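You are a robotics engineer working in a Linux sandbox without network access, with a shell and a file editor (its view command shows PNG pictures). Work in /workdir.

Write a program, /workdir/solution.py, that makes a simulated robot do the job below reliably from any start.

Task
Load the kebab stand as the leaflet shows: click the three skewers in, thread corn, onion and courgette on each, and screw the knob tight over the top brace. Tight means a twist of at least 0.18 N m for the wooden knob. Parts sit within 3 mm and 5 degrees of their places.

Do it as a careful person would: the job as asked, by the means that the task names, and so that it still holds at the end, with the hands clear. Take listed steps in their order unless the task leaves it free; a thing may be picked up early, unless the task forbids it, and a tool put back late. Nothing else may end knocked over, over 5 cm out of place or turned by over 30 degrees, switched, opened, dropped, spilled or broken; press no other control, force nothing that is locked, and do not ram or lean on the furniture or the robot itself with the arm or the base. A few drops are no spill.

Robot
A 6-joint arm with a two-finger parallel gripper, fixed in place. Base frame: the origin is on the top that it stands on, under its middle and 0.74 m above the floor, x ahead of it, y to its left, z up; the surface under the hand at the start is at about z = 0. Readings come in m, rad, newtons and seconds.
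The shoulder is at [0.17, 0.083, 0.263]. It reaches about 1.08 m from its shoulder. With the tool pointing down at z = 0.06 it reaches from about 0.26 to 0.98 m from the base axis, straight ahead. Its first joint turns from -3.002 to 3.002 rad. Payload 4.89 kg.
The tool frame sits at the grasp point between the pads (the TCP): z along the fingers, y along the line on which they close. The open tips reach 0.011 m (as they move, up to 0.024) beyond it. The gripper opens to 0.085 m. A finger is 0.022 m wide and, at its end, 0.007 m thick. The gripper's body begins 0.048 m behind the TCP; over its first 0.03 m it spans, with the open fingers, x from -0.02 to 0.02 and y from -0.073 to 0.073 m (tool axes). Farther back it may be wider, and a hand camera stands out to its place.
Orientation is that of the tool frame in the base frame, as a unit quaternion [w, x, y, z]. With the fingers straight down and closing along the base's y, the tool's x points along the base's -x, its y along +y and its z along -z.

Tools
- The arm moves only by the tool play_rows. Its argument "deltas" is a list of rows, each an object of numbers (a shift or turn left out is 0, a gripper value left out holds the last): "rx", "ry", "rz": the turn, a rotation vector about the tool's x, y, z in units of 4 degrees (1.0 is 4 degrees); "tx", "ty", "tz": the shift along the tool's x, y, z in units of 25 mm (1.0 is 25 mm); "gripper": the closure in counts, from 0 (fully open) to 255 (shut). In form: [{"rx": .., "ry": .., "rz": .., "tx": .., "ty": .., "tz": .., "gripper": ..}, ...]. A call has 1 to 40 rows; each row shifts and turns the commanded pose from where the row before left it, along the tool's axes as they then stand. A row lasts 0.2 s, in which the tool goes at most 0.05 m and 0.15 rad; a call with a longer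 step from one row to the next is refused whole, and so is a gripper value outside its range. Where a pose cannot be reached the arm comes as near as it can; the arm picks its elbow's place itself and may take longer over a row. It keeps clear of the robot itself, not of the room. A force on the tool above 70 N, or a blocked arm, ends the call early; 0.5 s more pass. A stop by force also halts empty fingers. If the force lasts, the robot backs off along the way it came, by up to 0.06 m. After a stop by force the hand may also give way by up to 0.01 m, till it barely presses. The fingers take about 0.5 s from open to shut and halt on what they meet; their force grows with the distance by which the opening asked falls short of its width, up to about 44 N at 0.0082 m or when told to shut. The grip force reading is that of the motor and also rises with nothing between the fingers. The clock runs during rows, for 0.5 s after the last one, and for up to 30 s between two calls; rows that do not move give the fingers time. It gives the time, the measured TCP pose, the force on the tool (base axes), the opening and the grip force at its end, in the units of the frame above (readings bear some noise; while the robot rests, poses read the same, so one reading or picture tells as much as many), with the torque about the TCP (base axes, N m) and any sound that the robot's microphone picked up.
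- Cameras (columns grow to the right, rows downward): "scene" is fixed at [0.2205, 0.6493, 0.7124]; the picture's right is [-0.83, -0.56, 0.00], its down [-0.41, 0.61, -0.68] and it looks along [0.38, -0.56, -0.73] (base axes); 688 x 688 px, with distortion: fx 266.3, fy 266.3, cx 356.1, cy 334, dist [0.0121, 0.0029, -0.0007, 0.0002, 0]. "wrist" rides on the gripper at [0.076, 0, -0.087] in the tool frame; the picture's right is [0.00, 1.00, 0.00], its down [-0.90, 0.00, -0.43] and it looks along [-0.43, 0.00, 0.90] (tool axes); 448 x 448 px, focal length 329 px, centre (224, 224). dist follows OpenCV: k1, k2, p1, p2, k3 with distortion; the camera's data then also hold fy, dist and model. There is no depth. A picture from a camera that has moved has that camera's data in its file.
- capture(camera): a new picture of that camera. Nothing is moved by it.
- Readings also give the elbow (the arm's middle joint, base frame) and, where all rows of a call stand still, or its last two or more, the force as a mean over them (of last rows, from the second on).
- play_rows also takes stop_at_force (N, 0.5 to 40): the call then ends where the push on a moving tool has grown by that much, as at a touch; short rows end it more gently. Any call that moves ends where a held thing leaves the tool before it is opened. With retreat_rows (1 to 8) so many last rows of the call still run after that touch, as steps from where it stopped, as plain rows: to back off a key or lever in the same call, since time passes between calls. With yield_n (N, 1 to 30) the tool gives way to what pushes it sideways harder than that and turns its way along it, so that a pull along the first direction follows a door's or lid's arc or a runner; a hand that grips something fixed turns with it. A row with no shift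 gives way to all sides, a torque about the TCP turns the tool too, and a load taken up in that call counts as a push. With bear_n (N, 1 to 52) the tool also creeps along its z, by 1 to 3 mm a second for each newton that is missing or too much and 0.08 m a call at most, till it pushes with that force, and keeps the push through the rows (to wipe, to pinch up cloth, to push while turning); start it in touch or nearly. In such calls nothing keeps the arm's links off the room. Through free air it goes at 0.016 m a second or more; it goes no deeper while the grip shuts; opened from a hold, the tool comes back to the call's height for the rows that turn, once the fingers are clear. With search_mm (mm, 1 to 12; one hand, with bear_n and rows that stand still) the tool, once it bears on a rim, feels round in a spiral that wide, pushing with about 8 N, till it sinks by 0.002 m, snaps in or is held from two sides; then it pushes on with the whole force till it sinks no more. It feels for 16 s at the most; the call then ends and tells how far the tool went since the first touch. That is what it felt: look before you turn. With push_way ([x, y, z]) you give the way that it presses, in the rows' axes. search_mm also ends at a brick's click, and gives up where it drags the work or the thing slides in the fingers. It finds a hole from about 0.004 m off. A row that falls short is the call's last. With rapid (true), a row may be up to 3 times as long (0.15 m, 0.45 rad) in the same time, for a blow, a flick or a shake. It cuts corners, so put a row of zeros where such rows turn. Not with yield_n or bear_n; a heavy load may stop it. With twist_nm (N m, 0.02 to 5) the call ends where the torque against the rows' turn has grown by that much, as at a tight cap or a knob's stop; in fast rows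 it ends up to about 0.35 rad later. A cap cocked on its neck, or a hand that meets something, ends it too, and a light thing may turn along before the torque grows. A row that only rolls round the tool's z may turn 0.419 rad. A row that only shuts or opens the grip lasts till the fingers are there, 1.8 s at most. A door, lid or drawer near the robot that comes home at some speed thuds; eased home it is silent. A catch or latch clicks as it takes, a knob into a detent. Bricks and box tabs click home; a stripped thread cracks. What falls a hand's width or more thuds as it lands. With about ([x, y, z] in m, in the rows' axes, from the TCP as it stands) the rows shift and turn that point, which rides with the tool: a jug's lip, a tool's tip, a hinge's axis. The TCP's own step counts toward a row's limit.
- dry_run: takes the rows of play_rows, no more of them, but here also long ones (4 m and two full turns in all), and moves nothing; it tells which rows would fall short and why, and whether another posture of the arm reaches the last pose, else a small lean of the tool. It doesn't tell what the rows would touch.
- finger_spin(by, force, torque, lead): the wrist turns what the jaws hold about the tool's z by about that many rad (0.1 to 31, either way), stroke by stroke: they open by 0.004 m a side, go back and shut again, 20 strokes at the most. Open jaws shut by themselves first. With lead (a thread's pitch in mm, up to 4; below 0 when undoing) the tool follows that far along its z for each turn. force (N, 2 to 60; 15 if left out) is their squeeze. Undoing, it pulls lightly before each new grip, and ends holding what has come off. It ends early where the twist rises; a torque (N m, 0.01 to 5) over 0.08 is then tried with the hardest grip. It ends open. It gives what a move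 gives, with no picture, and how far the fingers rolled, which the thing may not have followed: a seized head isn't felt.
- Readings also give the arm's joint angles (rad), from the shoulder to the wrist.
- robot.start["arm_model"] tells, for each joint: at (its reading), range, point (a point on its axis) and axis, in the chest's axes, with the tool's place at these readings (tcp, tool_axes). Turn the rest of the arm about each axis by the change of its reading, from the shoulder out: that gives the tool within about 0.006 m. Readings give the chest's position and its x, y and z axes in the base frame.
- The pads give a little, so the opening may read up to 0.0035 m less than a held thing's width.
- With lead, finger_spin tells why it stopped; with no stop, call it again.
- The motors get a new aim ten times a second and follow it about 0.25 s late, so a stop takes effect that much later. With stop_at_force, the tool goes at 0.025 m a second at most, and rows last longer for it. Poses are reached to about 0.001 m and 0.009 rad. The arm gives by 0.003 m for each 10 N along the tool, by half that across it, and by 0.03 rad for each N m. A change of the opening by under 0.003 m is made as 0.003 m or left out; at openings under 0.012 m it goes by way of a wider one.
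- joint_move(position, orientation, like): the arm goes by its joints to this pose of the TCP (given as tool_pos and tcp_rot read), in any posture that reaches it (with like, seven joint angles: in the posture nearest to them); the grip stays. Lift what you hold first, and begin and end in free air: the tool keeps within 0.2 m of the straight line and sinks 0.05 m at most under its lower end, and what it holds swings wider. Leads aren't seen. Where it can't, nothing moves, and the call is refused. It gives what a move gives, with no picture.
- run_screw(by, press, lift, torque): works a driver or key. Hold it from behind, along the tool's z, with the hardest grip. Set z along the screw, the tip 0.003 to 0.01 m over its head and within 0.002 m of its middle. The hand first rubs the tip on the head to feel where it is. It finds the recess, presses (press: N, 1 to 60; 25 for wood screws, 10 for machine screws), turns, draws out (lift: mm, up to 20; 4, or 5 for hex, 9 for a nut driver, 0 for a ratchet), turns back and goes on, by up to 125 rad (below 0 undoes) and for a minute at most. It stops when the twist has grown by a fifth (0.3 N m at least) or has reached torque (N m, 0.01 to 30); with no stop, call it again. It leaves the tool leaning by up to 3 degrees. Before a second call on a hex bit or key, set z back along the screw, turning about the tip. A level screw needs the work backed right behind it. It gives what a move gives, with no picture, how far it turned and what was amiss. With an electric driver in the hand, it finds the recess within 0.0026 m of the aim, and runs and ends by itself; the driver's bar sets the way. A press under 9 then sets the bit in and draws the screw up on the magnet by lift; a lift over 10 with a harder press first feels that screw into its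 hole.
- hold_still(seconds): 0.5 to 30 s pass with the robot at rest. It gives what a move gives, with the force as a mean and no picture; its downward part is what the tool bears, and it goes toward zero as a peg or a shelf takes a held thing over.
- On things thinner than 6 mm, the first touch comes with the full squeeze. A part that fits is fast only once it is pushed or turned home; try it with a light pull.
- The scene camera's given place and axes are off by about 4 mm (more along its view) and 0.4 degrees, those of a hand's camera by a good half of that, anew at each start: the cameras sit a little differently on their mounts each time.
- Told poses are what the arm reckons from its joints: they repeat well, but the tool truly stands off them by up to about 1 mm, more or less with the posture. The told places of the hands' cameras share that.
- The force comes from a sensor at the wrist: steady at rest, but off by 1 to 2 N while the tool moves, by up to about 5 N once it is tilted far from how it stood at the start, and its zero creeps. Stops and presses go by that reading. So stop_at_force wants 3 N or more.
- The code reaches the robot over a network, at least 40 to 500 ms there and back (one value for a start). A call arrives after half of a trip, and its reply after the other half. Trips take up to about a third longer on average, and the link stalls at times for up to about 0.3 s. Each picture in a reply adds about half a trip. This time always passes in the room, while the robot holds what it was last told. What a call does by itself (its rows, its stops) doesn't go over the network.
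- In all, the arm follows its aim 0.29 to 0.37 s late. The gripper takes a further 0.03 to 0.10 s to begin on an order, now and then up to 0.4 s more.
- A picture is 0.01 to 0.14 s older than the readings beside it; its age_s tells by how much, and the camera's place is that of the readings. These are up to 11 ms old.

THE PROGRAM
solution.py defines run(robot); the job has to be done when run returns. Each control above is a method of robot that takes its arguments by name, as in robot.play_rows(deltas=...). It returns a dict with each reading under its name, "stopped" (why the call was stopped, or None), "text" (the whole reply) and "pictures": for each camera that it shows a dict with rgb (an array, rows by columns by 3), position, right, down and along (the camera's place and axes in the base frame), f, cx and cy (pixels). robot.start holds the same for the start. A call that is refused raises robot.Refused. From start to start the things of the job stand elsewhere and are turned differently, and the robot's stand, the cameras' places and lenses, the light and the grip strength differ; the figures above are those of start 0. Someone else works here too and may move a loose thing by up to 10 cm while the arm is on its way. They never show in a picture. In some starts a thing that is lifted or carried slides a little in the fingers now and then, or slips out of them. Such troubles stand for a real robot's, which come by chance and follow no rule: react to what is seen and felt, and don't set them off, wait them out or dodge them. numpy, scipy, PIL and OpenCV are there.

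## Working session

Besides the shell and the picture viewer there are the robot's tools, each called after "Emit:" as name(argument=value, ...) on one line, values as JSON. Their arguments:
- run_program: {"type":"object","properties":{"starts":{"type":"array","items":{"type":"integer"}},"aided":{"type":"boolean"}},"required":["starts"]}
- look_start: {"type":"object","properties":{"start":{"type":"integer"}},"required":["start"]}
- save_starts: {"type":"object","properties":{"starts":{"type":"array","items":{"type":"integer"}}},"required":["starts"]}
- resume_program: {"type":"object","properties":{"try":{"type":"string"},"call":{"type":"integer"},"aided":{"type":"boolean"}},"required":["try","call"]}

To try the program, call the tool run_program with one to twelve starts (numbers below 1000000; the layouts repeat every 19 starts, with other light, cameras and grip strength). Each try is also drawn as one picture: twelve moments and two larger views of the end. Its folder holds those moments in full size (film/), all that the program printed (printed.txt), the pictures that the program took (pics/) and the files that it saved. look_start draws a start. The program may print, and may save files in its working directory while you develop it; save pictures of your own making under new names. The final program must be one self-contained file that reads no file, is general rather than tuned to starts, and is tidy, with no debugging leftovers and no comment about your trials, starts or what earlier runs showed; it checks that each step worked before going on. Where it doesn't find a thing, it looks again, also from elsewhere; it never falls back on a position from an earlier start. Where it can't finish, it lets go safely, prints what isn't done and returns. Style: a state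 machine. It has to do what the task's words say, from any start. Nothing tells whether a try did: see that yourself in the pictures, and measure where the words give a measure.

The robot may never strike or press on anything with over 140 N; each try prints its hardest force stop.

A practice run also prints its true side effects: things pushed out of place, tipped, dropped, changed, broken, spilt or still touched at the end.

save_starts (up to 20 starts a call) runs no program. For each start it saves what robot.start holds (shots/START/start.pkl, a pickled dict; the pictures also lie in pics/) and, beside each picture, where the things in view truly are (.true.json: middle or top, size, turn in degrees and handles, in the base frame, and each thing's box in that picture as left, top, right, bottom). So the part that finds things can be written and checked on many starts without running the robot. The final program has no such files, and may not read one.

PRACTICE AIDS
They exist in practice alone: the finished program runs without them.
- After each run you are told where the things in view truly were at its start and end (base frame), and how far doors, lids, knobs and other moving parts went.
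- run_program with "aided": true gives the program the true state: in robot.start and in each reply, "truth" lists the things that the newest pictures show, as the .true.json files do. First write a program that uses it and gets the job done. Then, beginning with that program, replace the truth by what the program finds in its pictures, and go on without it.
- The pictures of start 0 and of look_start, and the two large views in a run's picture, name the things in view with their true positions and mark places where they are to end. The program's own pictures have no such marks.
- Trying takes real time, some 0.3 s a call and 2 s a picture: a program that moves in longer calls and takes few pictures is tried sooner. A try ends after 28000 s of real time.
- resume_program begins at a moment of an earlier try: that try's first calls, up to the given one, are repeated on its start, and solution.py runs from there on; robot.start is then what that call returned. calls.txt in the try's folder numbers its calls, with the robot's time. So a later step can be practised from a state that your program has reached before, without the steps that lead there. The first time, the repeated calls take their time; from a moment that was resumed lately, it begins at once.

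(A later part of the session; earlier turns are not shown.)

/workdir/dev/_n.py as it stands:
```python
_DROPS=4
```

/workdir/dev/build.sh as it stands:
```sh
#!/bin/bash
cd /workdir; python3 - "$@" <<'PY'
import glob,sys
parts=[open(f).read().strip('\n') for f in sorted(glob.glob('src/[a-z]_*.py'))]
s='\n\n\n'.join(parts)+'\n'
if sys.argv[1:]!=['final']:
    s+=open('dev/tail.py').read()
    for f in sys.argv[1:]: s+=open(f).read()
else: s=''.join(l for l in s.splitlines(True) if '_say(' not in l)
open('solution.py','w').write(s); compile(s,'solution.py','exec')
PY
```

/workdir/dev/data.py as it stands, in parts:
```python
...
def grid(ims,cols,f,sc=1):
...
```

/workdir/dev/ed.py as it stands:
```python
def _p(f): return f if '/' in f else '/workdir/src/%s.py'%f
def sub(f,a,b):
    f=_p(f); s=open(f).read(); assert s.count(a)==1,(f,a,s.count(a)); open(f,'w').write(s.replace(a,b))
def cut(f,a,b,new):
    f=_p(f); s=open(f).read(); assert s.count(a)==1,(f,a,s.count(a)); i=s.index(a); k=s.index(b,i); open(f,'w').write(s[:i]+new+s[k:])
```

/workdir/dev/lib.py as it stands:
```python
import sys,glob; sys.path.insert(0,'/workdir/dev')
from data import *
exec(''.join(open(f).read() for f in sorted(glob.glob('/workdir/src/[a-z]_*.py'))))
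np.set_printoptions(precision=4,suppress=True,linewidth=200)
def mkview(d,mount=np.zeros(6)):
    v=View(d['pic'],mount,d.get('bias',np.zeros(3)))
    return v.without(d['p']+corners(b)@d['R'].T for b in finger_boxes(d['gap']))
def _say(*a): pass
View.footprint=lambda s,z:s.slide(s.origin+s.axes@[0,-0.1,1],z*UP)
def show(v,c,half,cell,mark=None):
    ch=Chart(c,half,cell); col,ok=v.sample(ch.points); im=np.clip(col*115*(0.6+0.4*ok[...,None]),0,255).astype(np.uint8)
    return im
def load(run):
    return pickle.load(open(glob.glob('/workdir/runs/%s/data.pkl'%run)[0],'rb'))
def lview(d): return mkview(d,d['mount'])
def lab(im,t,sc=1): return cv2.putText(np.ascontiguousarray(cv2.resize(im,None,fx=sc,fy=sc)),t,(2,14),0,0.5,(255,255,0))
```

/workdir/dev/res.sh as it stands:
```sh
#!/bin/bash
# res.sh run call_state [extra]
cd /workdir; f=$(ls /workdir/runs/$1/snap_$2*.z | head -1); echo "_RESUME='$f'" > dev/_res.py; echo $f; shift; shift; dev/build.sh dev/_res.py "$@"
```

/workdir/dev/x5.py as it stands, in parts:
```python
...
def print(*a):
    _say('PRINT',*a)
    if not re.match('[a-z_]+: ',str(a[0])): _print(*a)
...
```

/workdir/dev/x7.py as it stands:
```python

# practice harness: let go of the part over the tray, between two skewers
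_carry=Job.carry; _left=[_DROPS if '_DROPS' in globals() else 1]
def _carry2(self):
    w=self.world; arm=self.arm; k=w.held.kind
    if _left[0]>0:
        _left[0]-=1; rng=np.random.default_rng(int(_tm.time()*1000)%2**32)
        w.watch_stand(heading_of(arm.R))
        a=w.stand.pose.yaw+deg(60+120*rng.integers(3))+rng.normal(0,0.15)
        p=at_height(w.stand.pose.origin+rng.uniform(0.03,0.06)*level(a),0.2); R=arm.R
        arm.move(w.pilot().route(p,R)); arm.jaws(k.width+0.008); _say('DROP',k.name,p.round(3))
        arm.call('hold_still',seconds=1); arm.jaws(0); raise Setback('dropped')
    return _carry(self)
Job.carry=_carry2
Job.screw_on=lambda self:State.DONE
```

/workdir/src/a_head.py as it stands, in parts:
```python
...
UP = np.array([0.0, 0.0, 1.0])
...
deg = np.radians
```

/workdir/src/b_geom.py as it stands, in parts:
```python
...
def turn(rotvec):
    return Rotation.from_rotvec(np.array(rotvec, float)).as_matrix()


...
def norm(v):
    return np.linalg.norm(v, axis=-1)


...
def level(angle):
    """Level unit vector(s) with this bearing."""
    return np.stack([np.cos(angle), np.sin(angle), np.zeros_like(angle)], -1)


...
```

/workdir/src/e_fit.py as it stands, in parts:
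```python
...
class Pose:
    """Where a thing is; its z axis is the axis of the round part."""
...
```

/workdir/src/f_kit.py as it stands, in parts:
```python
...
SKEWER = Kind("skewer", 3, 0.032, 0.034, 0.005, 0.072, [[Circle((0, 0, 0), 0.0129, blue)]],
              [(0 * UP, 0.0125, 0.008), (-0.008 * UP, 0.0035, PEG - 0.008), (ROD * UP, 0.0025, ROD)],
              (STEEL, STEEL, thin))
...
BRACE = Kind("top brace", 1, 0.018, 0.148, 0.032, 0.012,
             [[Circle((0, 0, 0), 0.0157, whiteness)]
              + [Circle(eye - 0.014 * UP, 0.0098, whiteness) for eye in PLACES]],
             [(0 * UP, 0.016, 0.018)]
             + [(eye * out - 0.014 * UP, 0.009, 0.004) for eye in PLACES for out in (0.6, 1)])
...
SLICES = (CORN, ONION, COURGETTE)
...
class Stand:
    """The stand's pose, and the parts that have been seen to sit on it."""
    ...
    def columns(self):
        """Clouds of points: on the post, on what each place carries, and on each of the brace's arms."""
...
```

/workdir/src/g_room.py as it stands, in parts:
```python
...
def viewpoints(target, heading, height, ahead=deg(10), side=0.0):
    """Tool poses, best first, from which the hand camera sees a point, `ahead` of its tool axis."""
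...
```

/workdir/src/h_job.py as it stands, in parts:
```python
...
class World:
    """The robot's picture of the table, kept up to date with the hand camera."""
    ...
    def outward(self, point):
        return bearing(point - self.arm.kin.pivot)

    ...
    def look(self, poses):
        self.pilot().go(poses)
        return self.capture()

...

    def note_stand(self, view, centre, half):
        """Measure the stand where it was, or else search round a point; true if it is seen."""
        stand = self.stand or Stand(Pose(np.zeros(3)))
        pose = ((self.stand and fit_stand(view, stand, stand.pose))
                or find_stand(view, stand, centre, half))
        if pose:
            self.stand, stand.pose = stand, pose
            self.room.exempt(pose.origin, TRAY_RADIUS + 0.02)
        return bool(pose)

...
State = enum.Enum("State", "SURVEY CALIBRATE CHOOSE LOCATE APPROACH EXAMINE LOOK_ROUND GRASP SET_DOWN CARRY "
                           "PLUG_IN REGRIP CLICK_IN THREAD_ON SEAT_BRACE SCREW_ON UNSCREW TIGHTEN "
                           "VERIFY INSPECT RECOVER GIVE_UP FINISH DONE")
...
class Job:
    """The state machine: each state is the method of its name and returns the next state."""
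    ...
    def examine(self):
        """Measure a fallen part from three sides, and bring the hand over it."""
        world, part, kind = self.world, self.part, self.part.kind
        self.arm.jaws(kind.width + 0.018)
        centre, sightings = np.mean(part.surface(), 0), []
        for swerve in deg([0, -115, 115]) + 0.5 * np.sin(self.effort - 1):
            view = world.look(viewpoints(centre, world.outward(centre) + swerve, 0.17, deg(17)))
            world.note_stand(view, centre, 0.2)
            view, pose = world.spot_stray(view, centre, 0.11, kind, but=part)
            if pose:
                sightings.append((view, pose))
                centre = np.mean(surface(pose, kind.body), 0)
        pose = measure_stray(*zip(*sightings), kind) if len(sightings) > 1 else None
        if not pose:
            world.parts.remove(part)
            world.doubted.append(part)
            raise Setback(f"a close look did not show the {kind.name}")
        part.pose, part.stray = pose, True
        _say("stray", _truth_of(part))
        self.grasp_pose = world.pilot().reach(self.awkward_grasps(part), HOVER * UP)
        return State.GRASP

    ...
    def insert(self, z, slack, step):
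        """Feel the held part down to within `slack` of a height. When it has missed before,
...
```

```bash
cd /workdir && grep -E "^[A-Z]{4}|SETBACK|stray|^outline" runs/055_start272/log.txt | cut -c1-150 | head -90; cat dev/pics.py
```

```text
DROP knob [0.373 0.692 0.2  ]
RECOVER cpu=1 ('knob', [0.0802, 0.6736, 0.031], np.float64(0.0))
INSPECT cpu=1 ('knob', [0.0802, 0.6736, 0.031], np.float64(0.0))
SURVEY cpu=1 ('knob', [0.0802, 0.6736, 0.031], np.float64(0.0))
outline knob [0.3922 0.6896 0.028 ] [ 0.99  0.04 -0.14] [0.8  0.8  0.98 0.1 ]
CHOOSE cpu=4 ('knob', [0.0802, 0.6736, 0.031], np.float64(0.0))
EXAMINE cpu=4 ('knob', [0.4031, 0.6901, 0.0265], np.float64(97.8))
outline knob [0.3931 0.6895 0.0214] [ 0.95  0.06 -0.31] [0.7  1.1  0.9  0.12]
  SETBACK a close look did not show the knob
RECOVER cpu=5 ('knob', [0.4031, 0.6901, 0.0265], np.float64(97.8))
INSPECT cpu=5 ('knob', [0.4031, 0.6901, 0.0265], np.float64(97.8))
SURVEY cpu=5 ('knob', [0.4031, 0.6901, 0.0265], np.float64(97.8))
outline knob [0.2352 0.1812 0.0183] [ 0.94 -0.05 -0.35] [0.36 1.06 0.57 0.06]
outline knob [0.2353 0.2505 0.0172] [ 0.93  0.02 -0.35] [0.33 1.06 0.52 0.05]
outline knob [0.3627 0.0164 0.0168] [-0.98  0.07  0.17] [0.35 1.05 0.55 0.06]
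outline knob [ 0.363  -0.0603  0.0167] [ 0.99  0.03 -0.17] [0.33 1.05 0.52 0.05]
outline knob [0.6577 0.0338 0.0176] [0.37 0.88 0.31] [0.33 0.77 0.59 0.04]
outline knob [0.6469 0.0717 0.0173] [-0.31 -0.9  -0.31] [0.29 1.05 0.45 0.05]
outline knob [0.5082 0.164  0.0159] [-1.    0.06  0.03] [0.29 1.07 0.45 0.05]
  SETBACK no knob was found
RECOVER cpu=22 ('knob', [0.4031, 0.6901, 0.0265], np.float64(97.8))
INSPECT cpu=22 ('knob', [0.4031, 0.6901, 0.0265], np.float64(97.8))
SURVEY cpu=22 ('knob', [0.4031, 0.6901, 0.0265], np.float64(97.8))
outline knob [0.2358 0.2528 0.017 ] [-0.98 -0.03 -0.21] [0.36 1.06 0.56 0.06]
outline knob [0.2358 0.185  0.0209] [ 0.89  0.   -0.45] [0.36 1.06 0.56 0.06]
outline knob [0.2358 0.2543 0.0186] [ 0.96 -0.01 -0.29] [0.36 1.06 0.57 0.06]
outline knob [0.3931 0.6894 0.0255] [ 0.97  0.04 -0.24] [0.73 1.1  0.94 0.12]
CHOOSE cpu=32 ('knob', [0.4031, 0.6901, 0.0265], np.float64(97.8))
EXAMINE cpu=32 ('knob', [0.4038, 0.6898, 0.0229], np.float64(103.6))
outline knob [0.3909 0.6877 0.0319] [0.99 0.09 0.08] [0.71 1.07 0.82 0.1 ]
outline knob [0.3937 0.6843 0.0155] [ 0.22  0.43 -0.87] [0.61 0.73 0.95 0.07]
outline knob [0.3926 0.6898 0.0261] [ 0.35 -0.46  0.82] [0.84 1.11 0.84 0.09]
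outline knob [0.3935 0.6897 0.0264] [0.9  0.02 0.43] [0.65 0.98 0.76 0.08]
stray wooden knob at [0.388, 0.689, 0.023] d=[1.4, 0.6, 1.5] tilt 65/61
GRASP cpu=45 ('knob', [0.4034, 0.6899, 0.0312], np.float64(64.6))
LOCATE cpu=45 ('knob', [0.1083, 0.6286, 0.031], np.float64(0.0))
APPROACH cpu=45 ('knob', [0.102, 0.628, 0.031], np.float64(0.0))
GRASP cpu=46 ('knob', [0.1019, 0.628, 0.031], np.float64(0.0))
DROP knob [0.301 0.637 0.2  ]
RECOVER cpu=46 ('knob', [0.1019, 0.628, 0.031], np.float64(0.0))
INSPECT cpu=46 ('knob', [0.1019, 0.628, 0.031], np.float64(0.0))
SURVEY cpu=46 ('knob', [0.1019, 0.628, 0.031], np.float64(0.0))
outline knob [0.3222 0.6337 0.0216] [ 1.   -0.01  0.09] [0.7  0.81 0.72 0.1 ]
CHOOSE cpu=47 ('knob', [0.1019, 0.628, 0.031], np.float64(0.0))
EXAMINE cpu=47 ('knob', [0.3332, 0.6336, 0.0227], np.float64(84.6))
outline knob [0.3215 0.6316 0.0296] [ 0.99 -0.04  0.15] [0.79 0.81 0.87 0.11]
  SETBACK a close look did not show the knob
RECOVER cpu=48 ('knob', [0.3332, 0.6336, 0.0227], np.float64(84.6))
INSPECT cpu=48 ('knob', [0.3332, 0.6336, 0.0227], np.float64(84.6))
SURVEY cpu=48 ('knob', [0.3332, 0.6336, 0.0227], np.float64(84.6))
outline knob [0.2354 0.2528 0.0158] [ 0.98  0.17 -0.03] [0.59 0.61 0.74 0.04]
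outline knob [0.2357 0.209  0.0193] [-0.8  -0.02 -0.61] [0.45 0.77 0.6  0.04]
outline knob [0.236  0.2548 0.019 ] [-0.79 -0.01 -0.61] [0.38 0.9  0.48 0.04]
outline knob [0.3689 0.0114 0.0166] [-0.98 -0.   -0.19] [0.39 1.05 0.61 0.06]
outline knob [ 0.3691 -0.0655  0.0167] [-0.97  0.04 -0.22] [0.35 1.05 0.54 0.06]
outline knob [0.2349 0.1809 0.0171] [ 0.98 -0.01 -0.21] [0.33 1.06 0.51 0.05]
outline knob [0.2356 0.2507 0.0173] [-1.    0.01  0.08] [0.36 1.06 0.56 0.06]
  SETBACK no knob was found
RECOVER cpu=60 ('knob', [0.3332, 0.6336, 0.0227], np.float64(84.6))
INSPECT cpu=60 ('knob', [0.3332, 0.6336, 0.0227], np.float64(84.6))
GIVE_UP cpu=60 ('knob', [0.3332, 0.6336, 0.0227], np.float64(84.6))
exec(open('/workdir/dev/lib.py').read())
# usage: pics.py cols scale run:i,j,k ...
ims=[]
for a in sys.argv[3:]:
    r,ii=a.split(':'); L=load(r)['log']
    for i in ii.split(','): ims.append(lab(L[int(i)]['pic']['rgb'],'%s %s %s'%(r,i,L[int(i)]['tag'])))
grid(ims,int(sys.argv[1]),'/workdir/dev/v.png',float(sys.argv[2]))
```

```bash
cd /workdir && python3 - <<'E'
import sys; sys.path.insert(0,'/workdir/dev')
from ed import *
sub('h_job','''    def note_stand(self, view, centre, half):''','''    def vantages(self, point, swerve):
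        """Three lines of sight to a point, as (heading, slant): well apart, and past the stand's load."""
        swerves, slants = deg([grid.ravel() for grid in np.meshgrid(np.arange(-161, 162, 23), [4, 17, 30])])
        headings = self.outward(point) + swerve + swerves
        ways = np.outer(np.cos(slants), UP) - np.sin(slants)[:, None] * level(headings)
        load = np.vstack(self.stand.columns()) - point
        clearance = norm(np.cross(ways[:, None], load[load[:, 2] > 0.01])).min(1, initial=0.022)
        cost = 0.1 * abs(swerves) + 2 * abs(slants - deg(17)) - 100 * clearance
        for _ in range(3):
            best = cost.argmin()
            cost += 2 * np.exp(-norm(ways - ways[best]) / 0.2)
            yield headings[best], slants[best]

    def note_stand(self, view, centre, half):''')
sub('h_job','''        for swerve in deg([0, -115, 115]) + 0.5 * np.sin(self.effort - 1):
            view = world.look(viewpoints(centre, world.outward(centre) + swerve, 0.17, deg(17)))
''','''        for heading, slant in world.vantages(centre, 0.5 * np.sin(self.effort - 1)):
            view = world.look(viewpoints(centre, heading, 0.17, slant))
''')
E
cat > /tmp/va.py <<'E'
import sys; sys.path.insert(0,'/workdir/dev')
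from lib import *
st=Stand(Pose(np.array([0.763,-0.137,0]),turn([0,0,deg(30)])))
st.loads=[(k,p) for k in (SKEWER,*SLICES) for p in range(3)]+[(BRACE,None)]
class W: stand=st; outward=lambda s,p:0.0
for c in ([0.4,0,0.02],[0.726,-0.153,0.024],[0.763+0.05*np.cos(deg(-30)),-0.137+0.05*np.sin(deg(-30)),0.024],[0.763,-0.137+0.03,0.024],[0.763,-0.137+0.11,0.02]):
    print(np.degrees(list(World.vantages(W(),np.array(c),0))).round().tolist())
E
python3 /tmp/va.py; dev/res.sh 045_start272 454_carry dev/_n.py dev/x7.py; python3 dev/smoke.py
```

```text
[[0.0, 17.0], [-115.0, 17.0], [115.0, 17.0]]
[[23.0, 17.0], [69.0, 17.0], [0.0, 30.0]]
[[92.0, 17.0], [-161.0, 17.0], [138.0, 30.0]]
[[-69.0, 17.0], [-115.0, 17.0], [-69.0, 30.0]]
[[0.0, 17.0], [-115.0, 17.0], [115.0, 17.0]]
/workdir/runs/045_start272/snap_454_carry.z
```

Emit:
resume_program(try="045_start272", call=454, aided=true)

```text
start 272: the program ran to its end; ended at 1345 s after 224 calls; force stops 0; side effects: none; picture: runs/056_start272/film.png
truly, at the start (base frame, m): kebab stand middle [0.325, 0.684, 0.078], turned -87.0 degrees; corn wheel middle [0.221, 0.509, 0.023], turned -113.0 degrees; corn wheel middle [0.106, 0.581, 0.015], turned 145.0 degrees; corn wheel middle [0.366, 0.468, 0.023], turned -170.0 degrees; onion slice middle [0.05, 0.402, 0.012], turned -134.0 degrees; onion slice middle [0.384, 0.267, 0.012], turned 112.0 degrees; onion slice middle [0.179, 0.714, 0.012], turned -60.0 degrees; courgette slice middle [0.018, 0.489, 0.014], turned 16.0 degrees; courgette slice middle [0.395, 0.385, 0.022], turned -94.0 degrees; courgette slice middle [0.313, 0.394, 0.022], turned -166.0 degrees; top brace middle [0.05, 0.832, 0.009], turned -26.0 degrees; steel skewer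 middle [0.287, 0.836, 0.078], turned -93.0 degrees; steel skewer middle [0.342, 0.833, 0.078], turned -93.0 degrees; steel skewer middle [0.397, 0.831, 0.078], turned -93.0 degrees; wooden knob middle [0.312, 0.954, 0.016], turned 92.0 degrees; vegetable board middle [0.29, 0.468, 0.004], turned -90.0 degrees
truly, at the end (base frame, m): kebab stand middle [0.333, 0.698, 0.078], turned -77.0 degrees; corn wheel middle [0.37, 0.659, 0.049], turned -28.0 degrees; corn wheel middle [0.281, 0.686, 0.049], turned 69.0 degrees; corn wheel middle [0.348, 0.749, 0.049], turned 35.0 degrees; onion slice middle [0.349, 0.749, 0.076], turned 41.0 degrees; onion slice middle [0.369, 0.658, 0.076], turned -120.0 degrees; onion slice middle [0.282, 0.685, 0.076], turned -162.0 degrees; courgette slice middle [0.282, 0.685, 0.102], turned -59.0 degrees; courgette slice middle [0.369, 0.66, 0.102], turned 29.0 degrees; courgette slice middle [0.348, 0.749, 0.101], turned 38.0 degrees; top brace middle [0.319, 0.709, 0.16], turned -75.0 degrees; steel skewer middle [0.348, 0.748, 0.08], turned 98.0 degrees; steel skewer middle [0.369, 0.659, 0.08], turned -11.0 degrees; steel skewer middle [0.281, 0.686, 0.08], turned -150.0 degrees; wooden knob middle [0.343, 0.634, 0.023], turned 112.0 degrees; leaflet middle [0.548, 0.611, 0.133], turned -87.0 degrees
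carry: dropped
grasp: the fingers met something on the way to the knob
grasp: the fingers met something on the way to the knob
grasp: the fingers met something on the way to the knob
examine: the place is out of reach
grasp: the part has slipped out
survey: no knob was found
grasp: the fingers met something on the way to the knob
grasp: the fingers met something on the way to the knob
grasp: the fingers met something on the way to the knob
Not done: knob
loads 13
```

```bash
cd /workdir && grep -E "^(DROP|EXAM|GRASP|SET_|SURVEY|LOOK|LOCATE|GIVE)|SETBACK|^stray" runs/056_start272/log.txt | cut -c1-130 | head -70
```

```text
DROP knob [0.306 0.629 0.2  ]
SURVEY cpu=1 ('knob', [0.0802, 0.6736, 0.031], np.float64(0.0))
EXAMINE cpu=2 ('knob', [0.335, 0.6362, 0.0295], np.float64(73.5))
stray wooden knob at [0.322, 0.629, 0.023] d=[-1.0, 0.1, 2.1] tilt 72/60
GRASP cpu=28 ('knob', [0.3334, 0.6371, 0.0299], np.float64(72.2))
  SETBACK the fingers met something on the way to the knob
EXAMINE cpu=28 ('knob', [0.3334, 0.6371, 0.0299], np.float64(72.2))
stray wooden knob at [0.322, 0.63, 0.023] d=[-1.2, -1.9, 4.3] tilt 68/60
GRASP cpu=52 ('knob', [0.3329, 0.6358, 0.0331], np.float64(68.2))
  SETBACK the fingers met something on the way to the knob
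EXAMINE cpu=53 ('knob', [0.3329, 0.6358, 0.0331], np.float64(68.2))
stray wooden knob at [0.322, 0.63, 0.023] d=[-1.4, -2.1, 4.9] tilt 71/60
GRASP cpu=73 ('knob', [0.3328, 0.636, 0.0329], np.float64(71.2))
  SETBACK the fingers met something on the way to the knob
EXAMINE cpu=73 ('knob', [0.3328, 0.636, 0.0329], np.float64(71.2))
stray wooden knob at [0.322, 0.63, 0.023] d=[0.1, -0.6, 1.9] tilt 68/60
  SETBACK the place is out of reach
LOOK_ROUND cpu=109 ('knob', [0.3341, 0.6374, 0.0307], np.float64(68.1))
EXAMINE cpu=110 ('knob', [0.3341, 0.6374, 0.0307], np.float64(68.1))
stray wooden knob at [0.322, 0.63, 0.023] d=[-1.3, -1.7, 5.1] tilt 71/60
GRASP cpu=134 ('knob', [0.3326, 0.6368, 0.0331], np.float64(71.0))
  SETBACK the part has slipped out
SURVEY cpu=134 ('knob', [0.3326, 0.6368, 0.0331], np.float64(71.0))
  SETBACK no knob was found
SURVEY cpu=147 ('knob', [0.3326, 0.6368, 0.0331], np.float64(71.0))
EXAMINE cpu=148 ('knob', [0.3614, 0.634, 0.018], np.float64(85.9))
stray wooden knob at [0.343, 0.634, 0.023] d=[1.5, 0.1, -1.3] tilt 65/60
GRASP cpu=164 ('knob', [0.3575, 0.6394, 0.0282], np.float64(65.3))
  SETBACK the fingers met something on the way to the knob
EXAMINE cpu=164 ('knob', [0.3575, 0.6394, 0.0282], np.float64(65.3))
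stray wooden knob at [0.343, 0.634, 0.023] d=[1.8, -0.1, -1.6] tilt 66/60
GRASP cpu=181 ('knob', [0.358, 0.6389, 0.0278], np.float64(65.6))
  SETBACK the fingers met something on the way to the knob
EXAMINE cpu=181 ('knob', [0.358, 0.6389, 0.0278], np.float64(65.6))
stray wooden knob at [0.343, 0.634, 0.023] d=[1.2, -0.3, -2.3] tilt 69/60
GRASP cpu=199 ('knob', [0.3575, 0.6393, 0.0262], np.float64(69.0))
  SETBACK the fingers met something on the way to the knob
GIVE_UP cpu=199 ('knob', [0.3575, 0.6393, 0.0262], np.float64(69.0))
```

```bash
cd /workdir && grep -E "^CARRY" -A3 runs/045_start303/log.txt | grep -E "^CARRY" | cut -c1-50 | cat -n | head -16; ls runs/045_start303/ | grep _carry | sort -t_ -k2 -n | tr '\n' ' '; cat >> dev/x7.py <<'E'
Job.thread_on=lambda self:State.DONE
_rec=Job.set_down
_ch=Job.carry
def _c3(self):
    self.effort=0; self.fumbles.clear(); return _ch(self)
Job.carry=_c3
E
```

```text
     1	CARRY cpu=15 ('skewer', [0.7376, -0.3703, 0.032], 
     2	CARRY cpu=17 ('skewer', [0.7411, -0.3153, 0.032], 
     3	CARRY cpu=19 ('skewer', [0.7445, -0.2604, 0.032], 
     4	CARRY cpu=42 ('corn wheel', [0.1834, -0.4259, 0.03
     5	CARRY cpu=83 ('corn wheel', [0.3782, -0.0364, 0.03
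     6	CARRY cpu=184 ('corn wheel', [0.5935, -0.4197, 0.0
     7	CARRY cpu=186 ('onion slice', [0.3877, -0.2061, 0.
     8	CARRY cpu=189 ('onion slice', [0.6404, -0.1507, 0.
     9	CARRY cpu=191 ('onion slice', [0.4469, -0.3492, 0.
    10	CARRY cpu=193 ('courgette slice', [0.5161, -0.0881
    11	CARRY cpu=195 ('courgette slice', [0.2814, -0.4303
    12	CARRY cpu=197 ('courgette slice', [0.4386, -0.1165
    13	CARRY cpu=199 ('top brace', [0.8036, -0.1465, 0.01
    14	CARRY cpu=200 ('knob', [0.8664, -0.3469, 0.031], n
snap_45_carry.z snap_74_carry.z snap_103_carry.z snap_132_carry.z snap_158_carry.z snap_184_carry.z snap_210_carry.z snap_236_carry.z snap_262_carry.z snap_288_carry.z snap_318_carry.z snap_344_carry.z snap_370_carry.z snap_396_carry.z 
```

```bash
cd /workdir && dev/build.sh final && python3 dev/smoke.py; wc -l solution.py; awk 'length>112' solution.py | head -20; grep -n "_say" solution.py | head
```

```text
smoke ok
1954 solution.py
```

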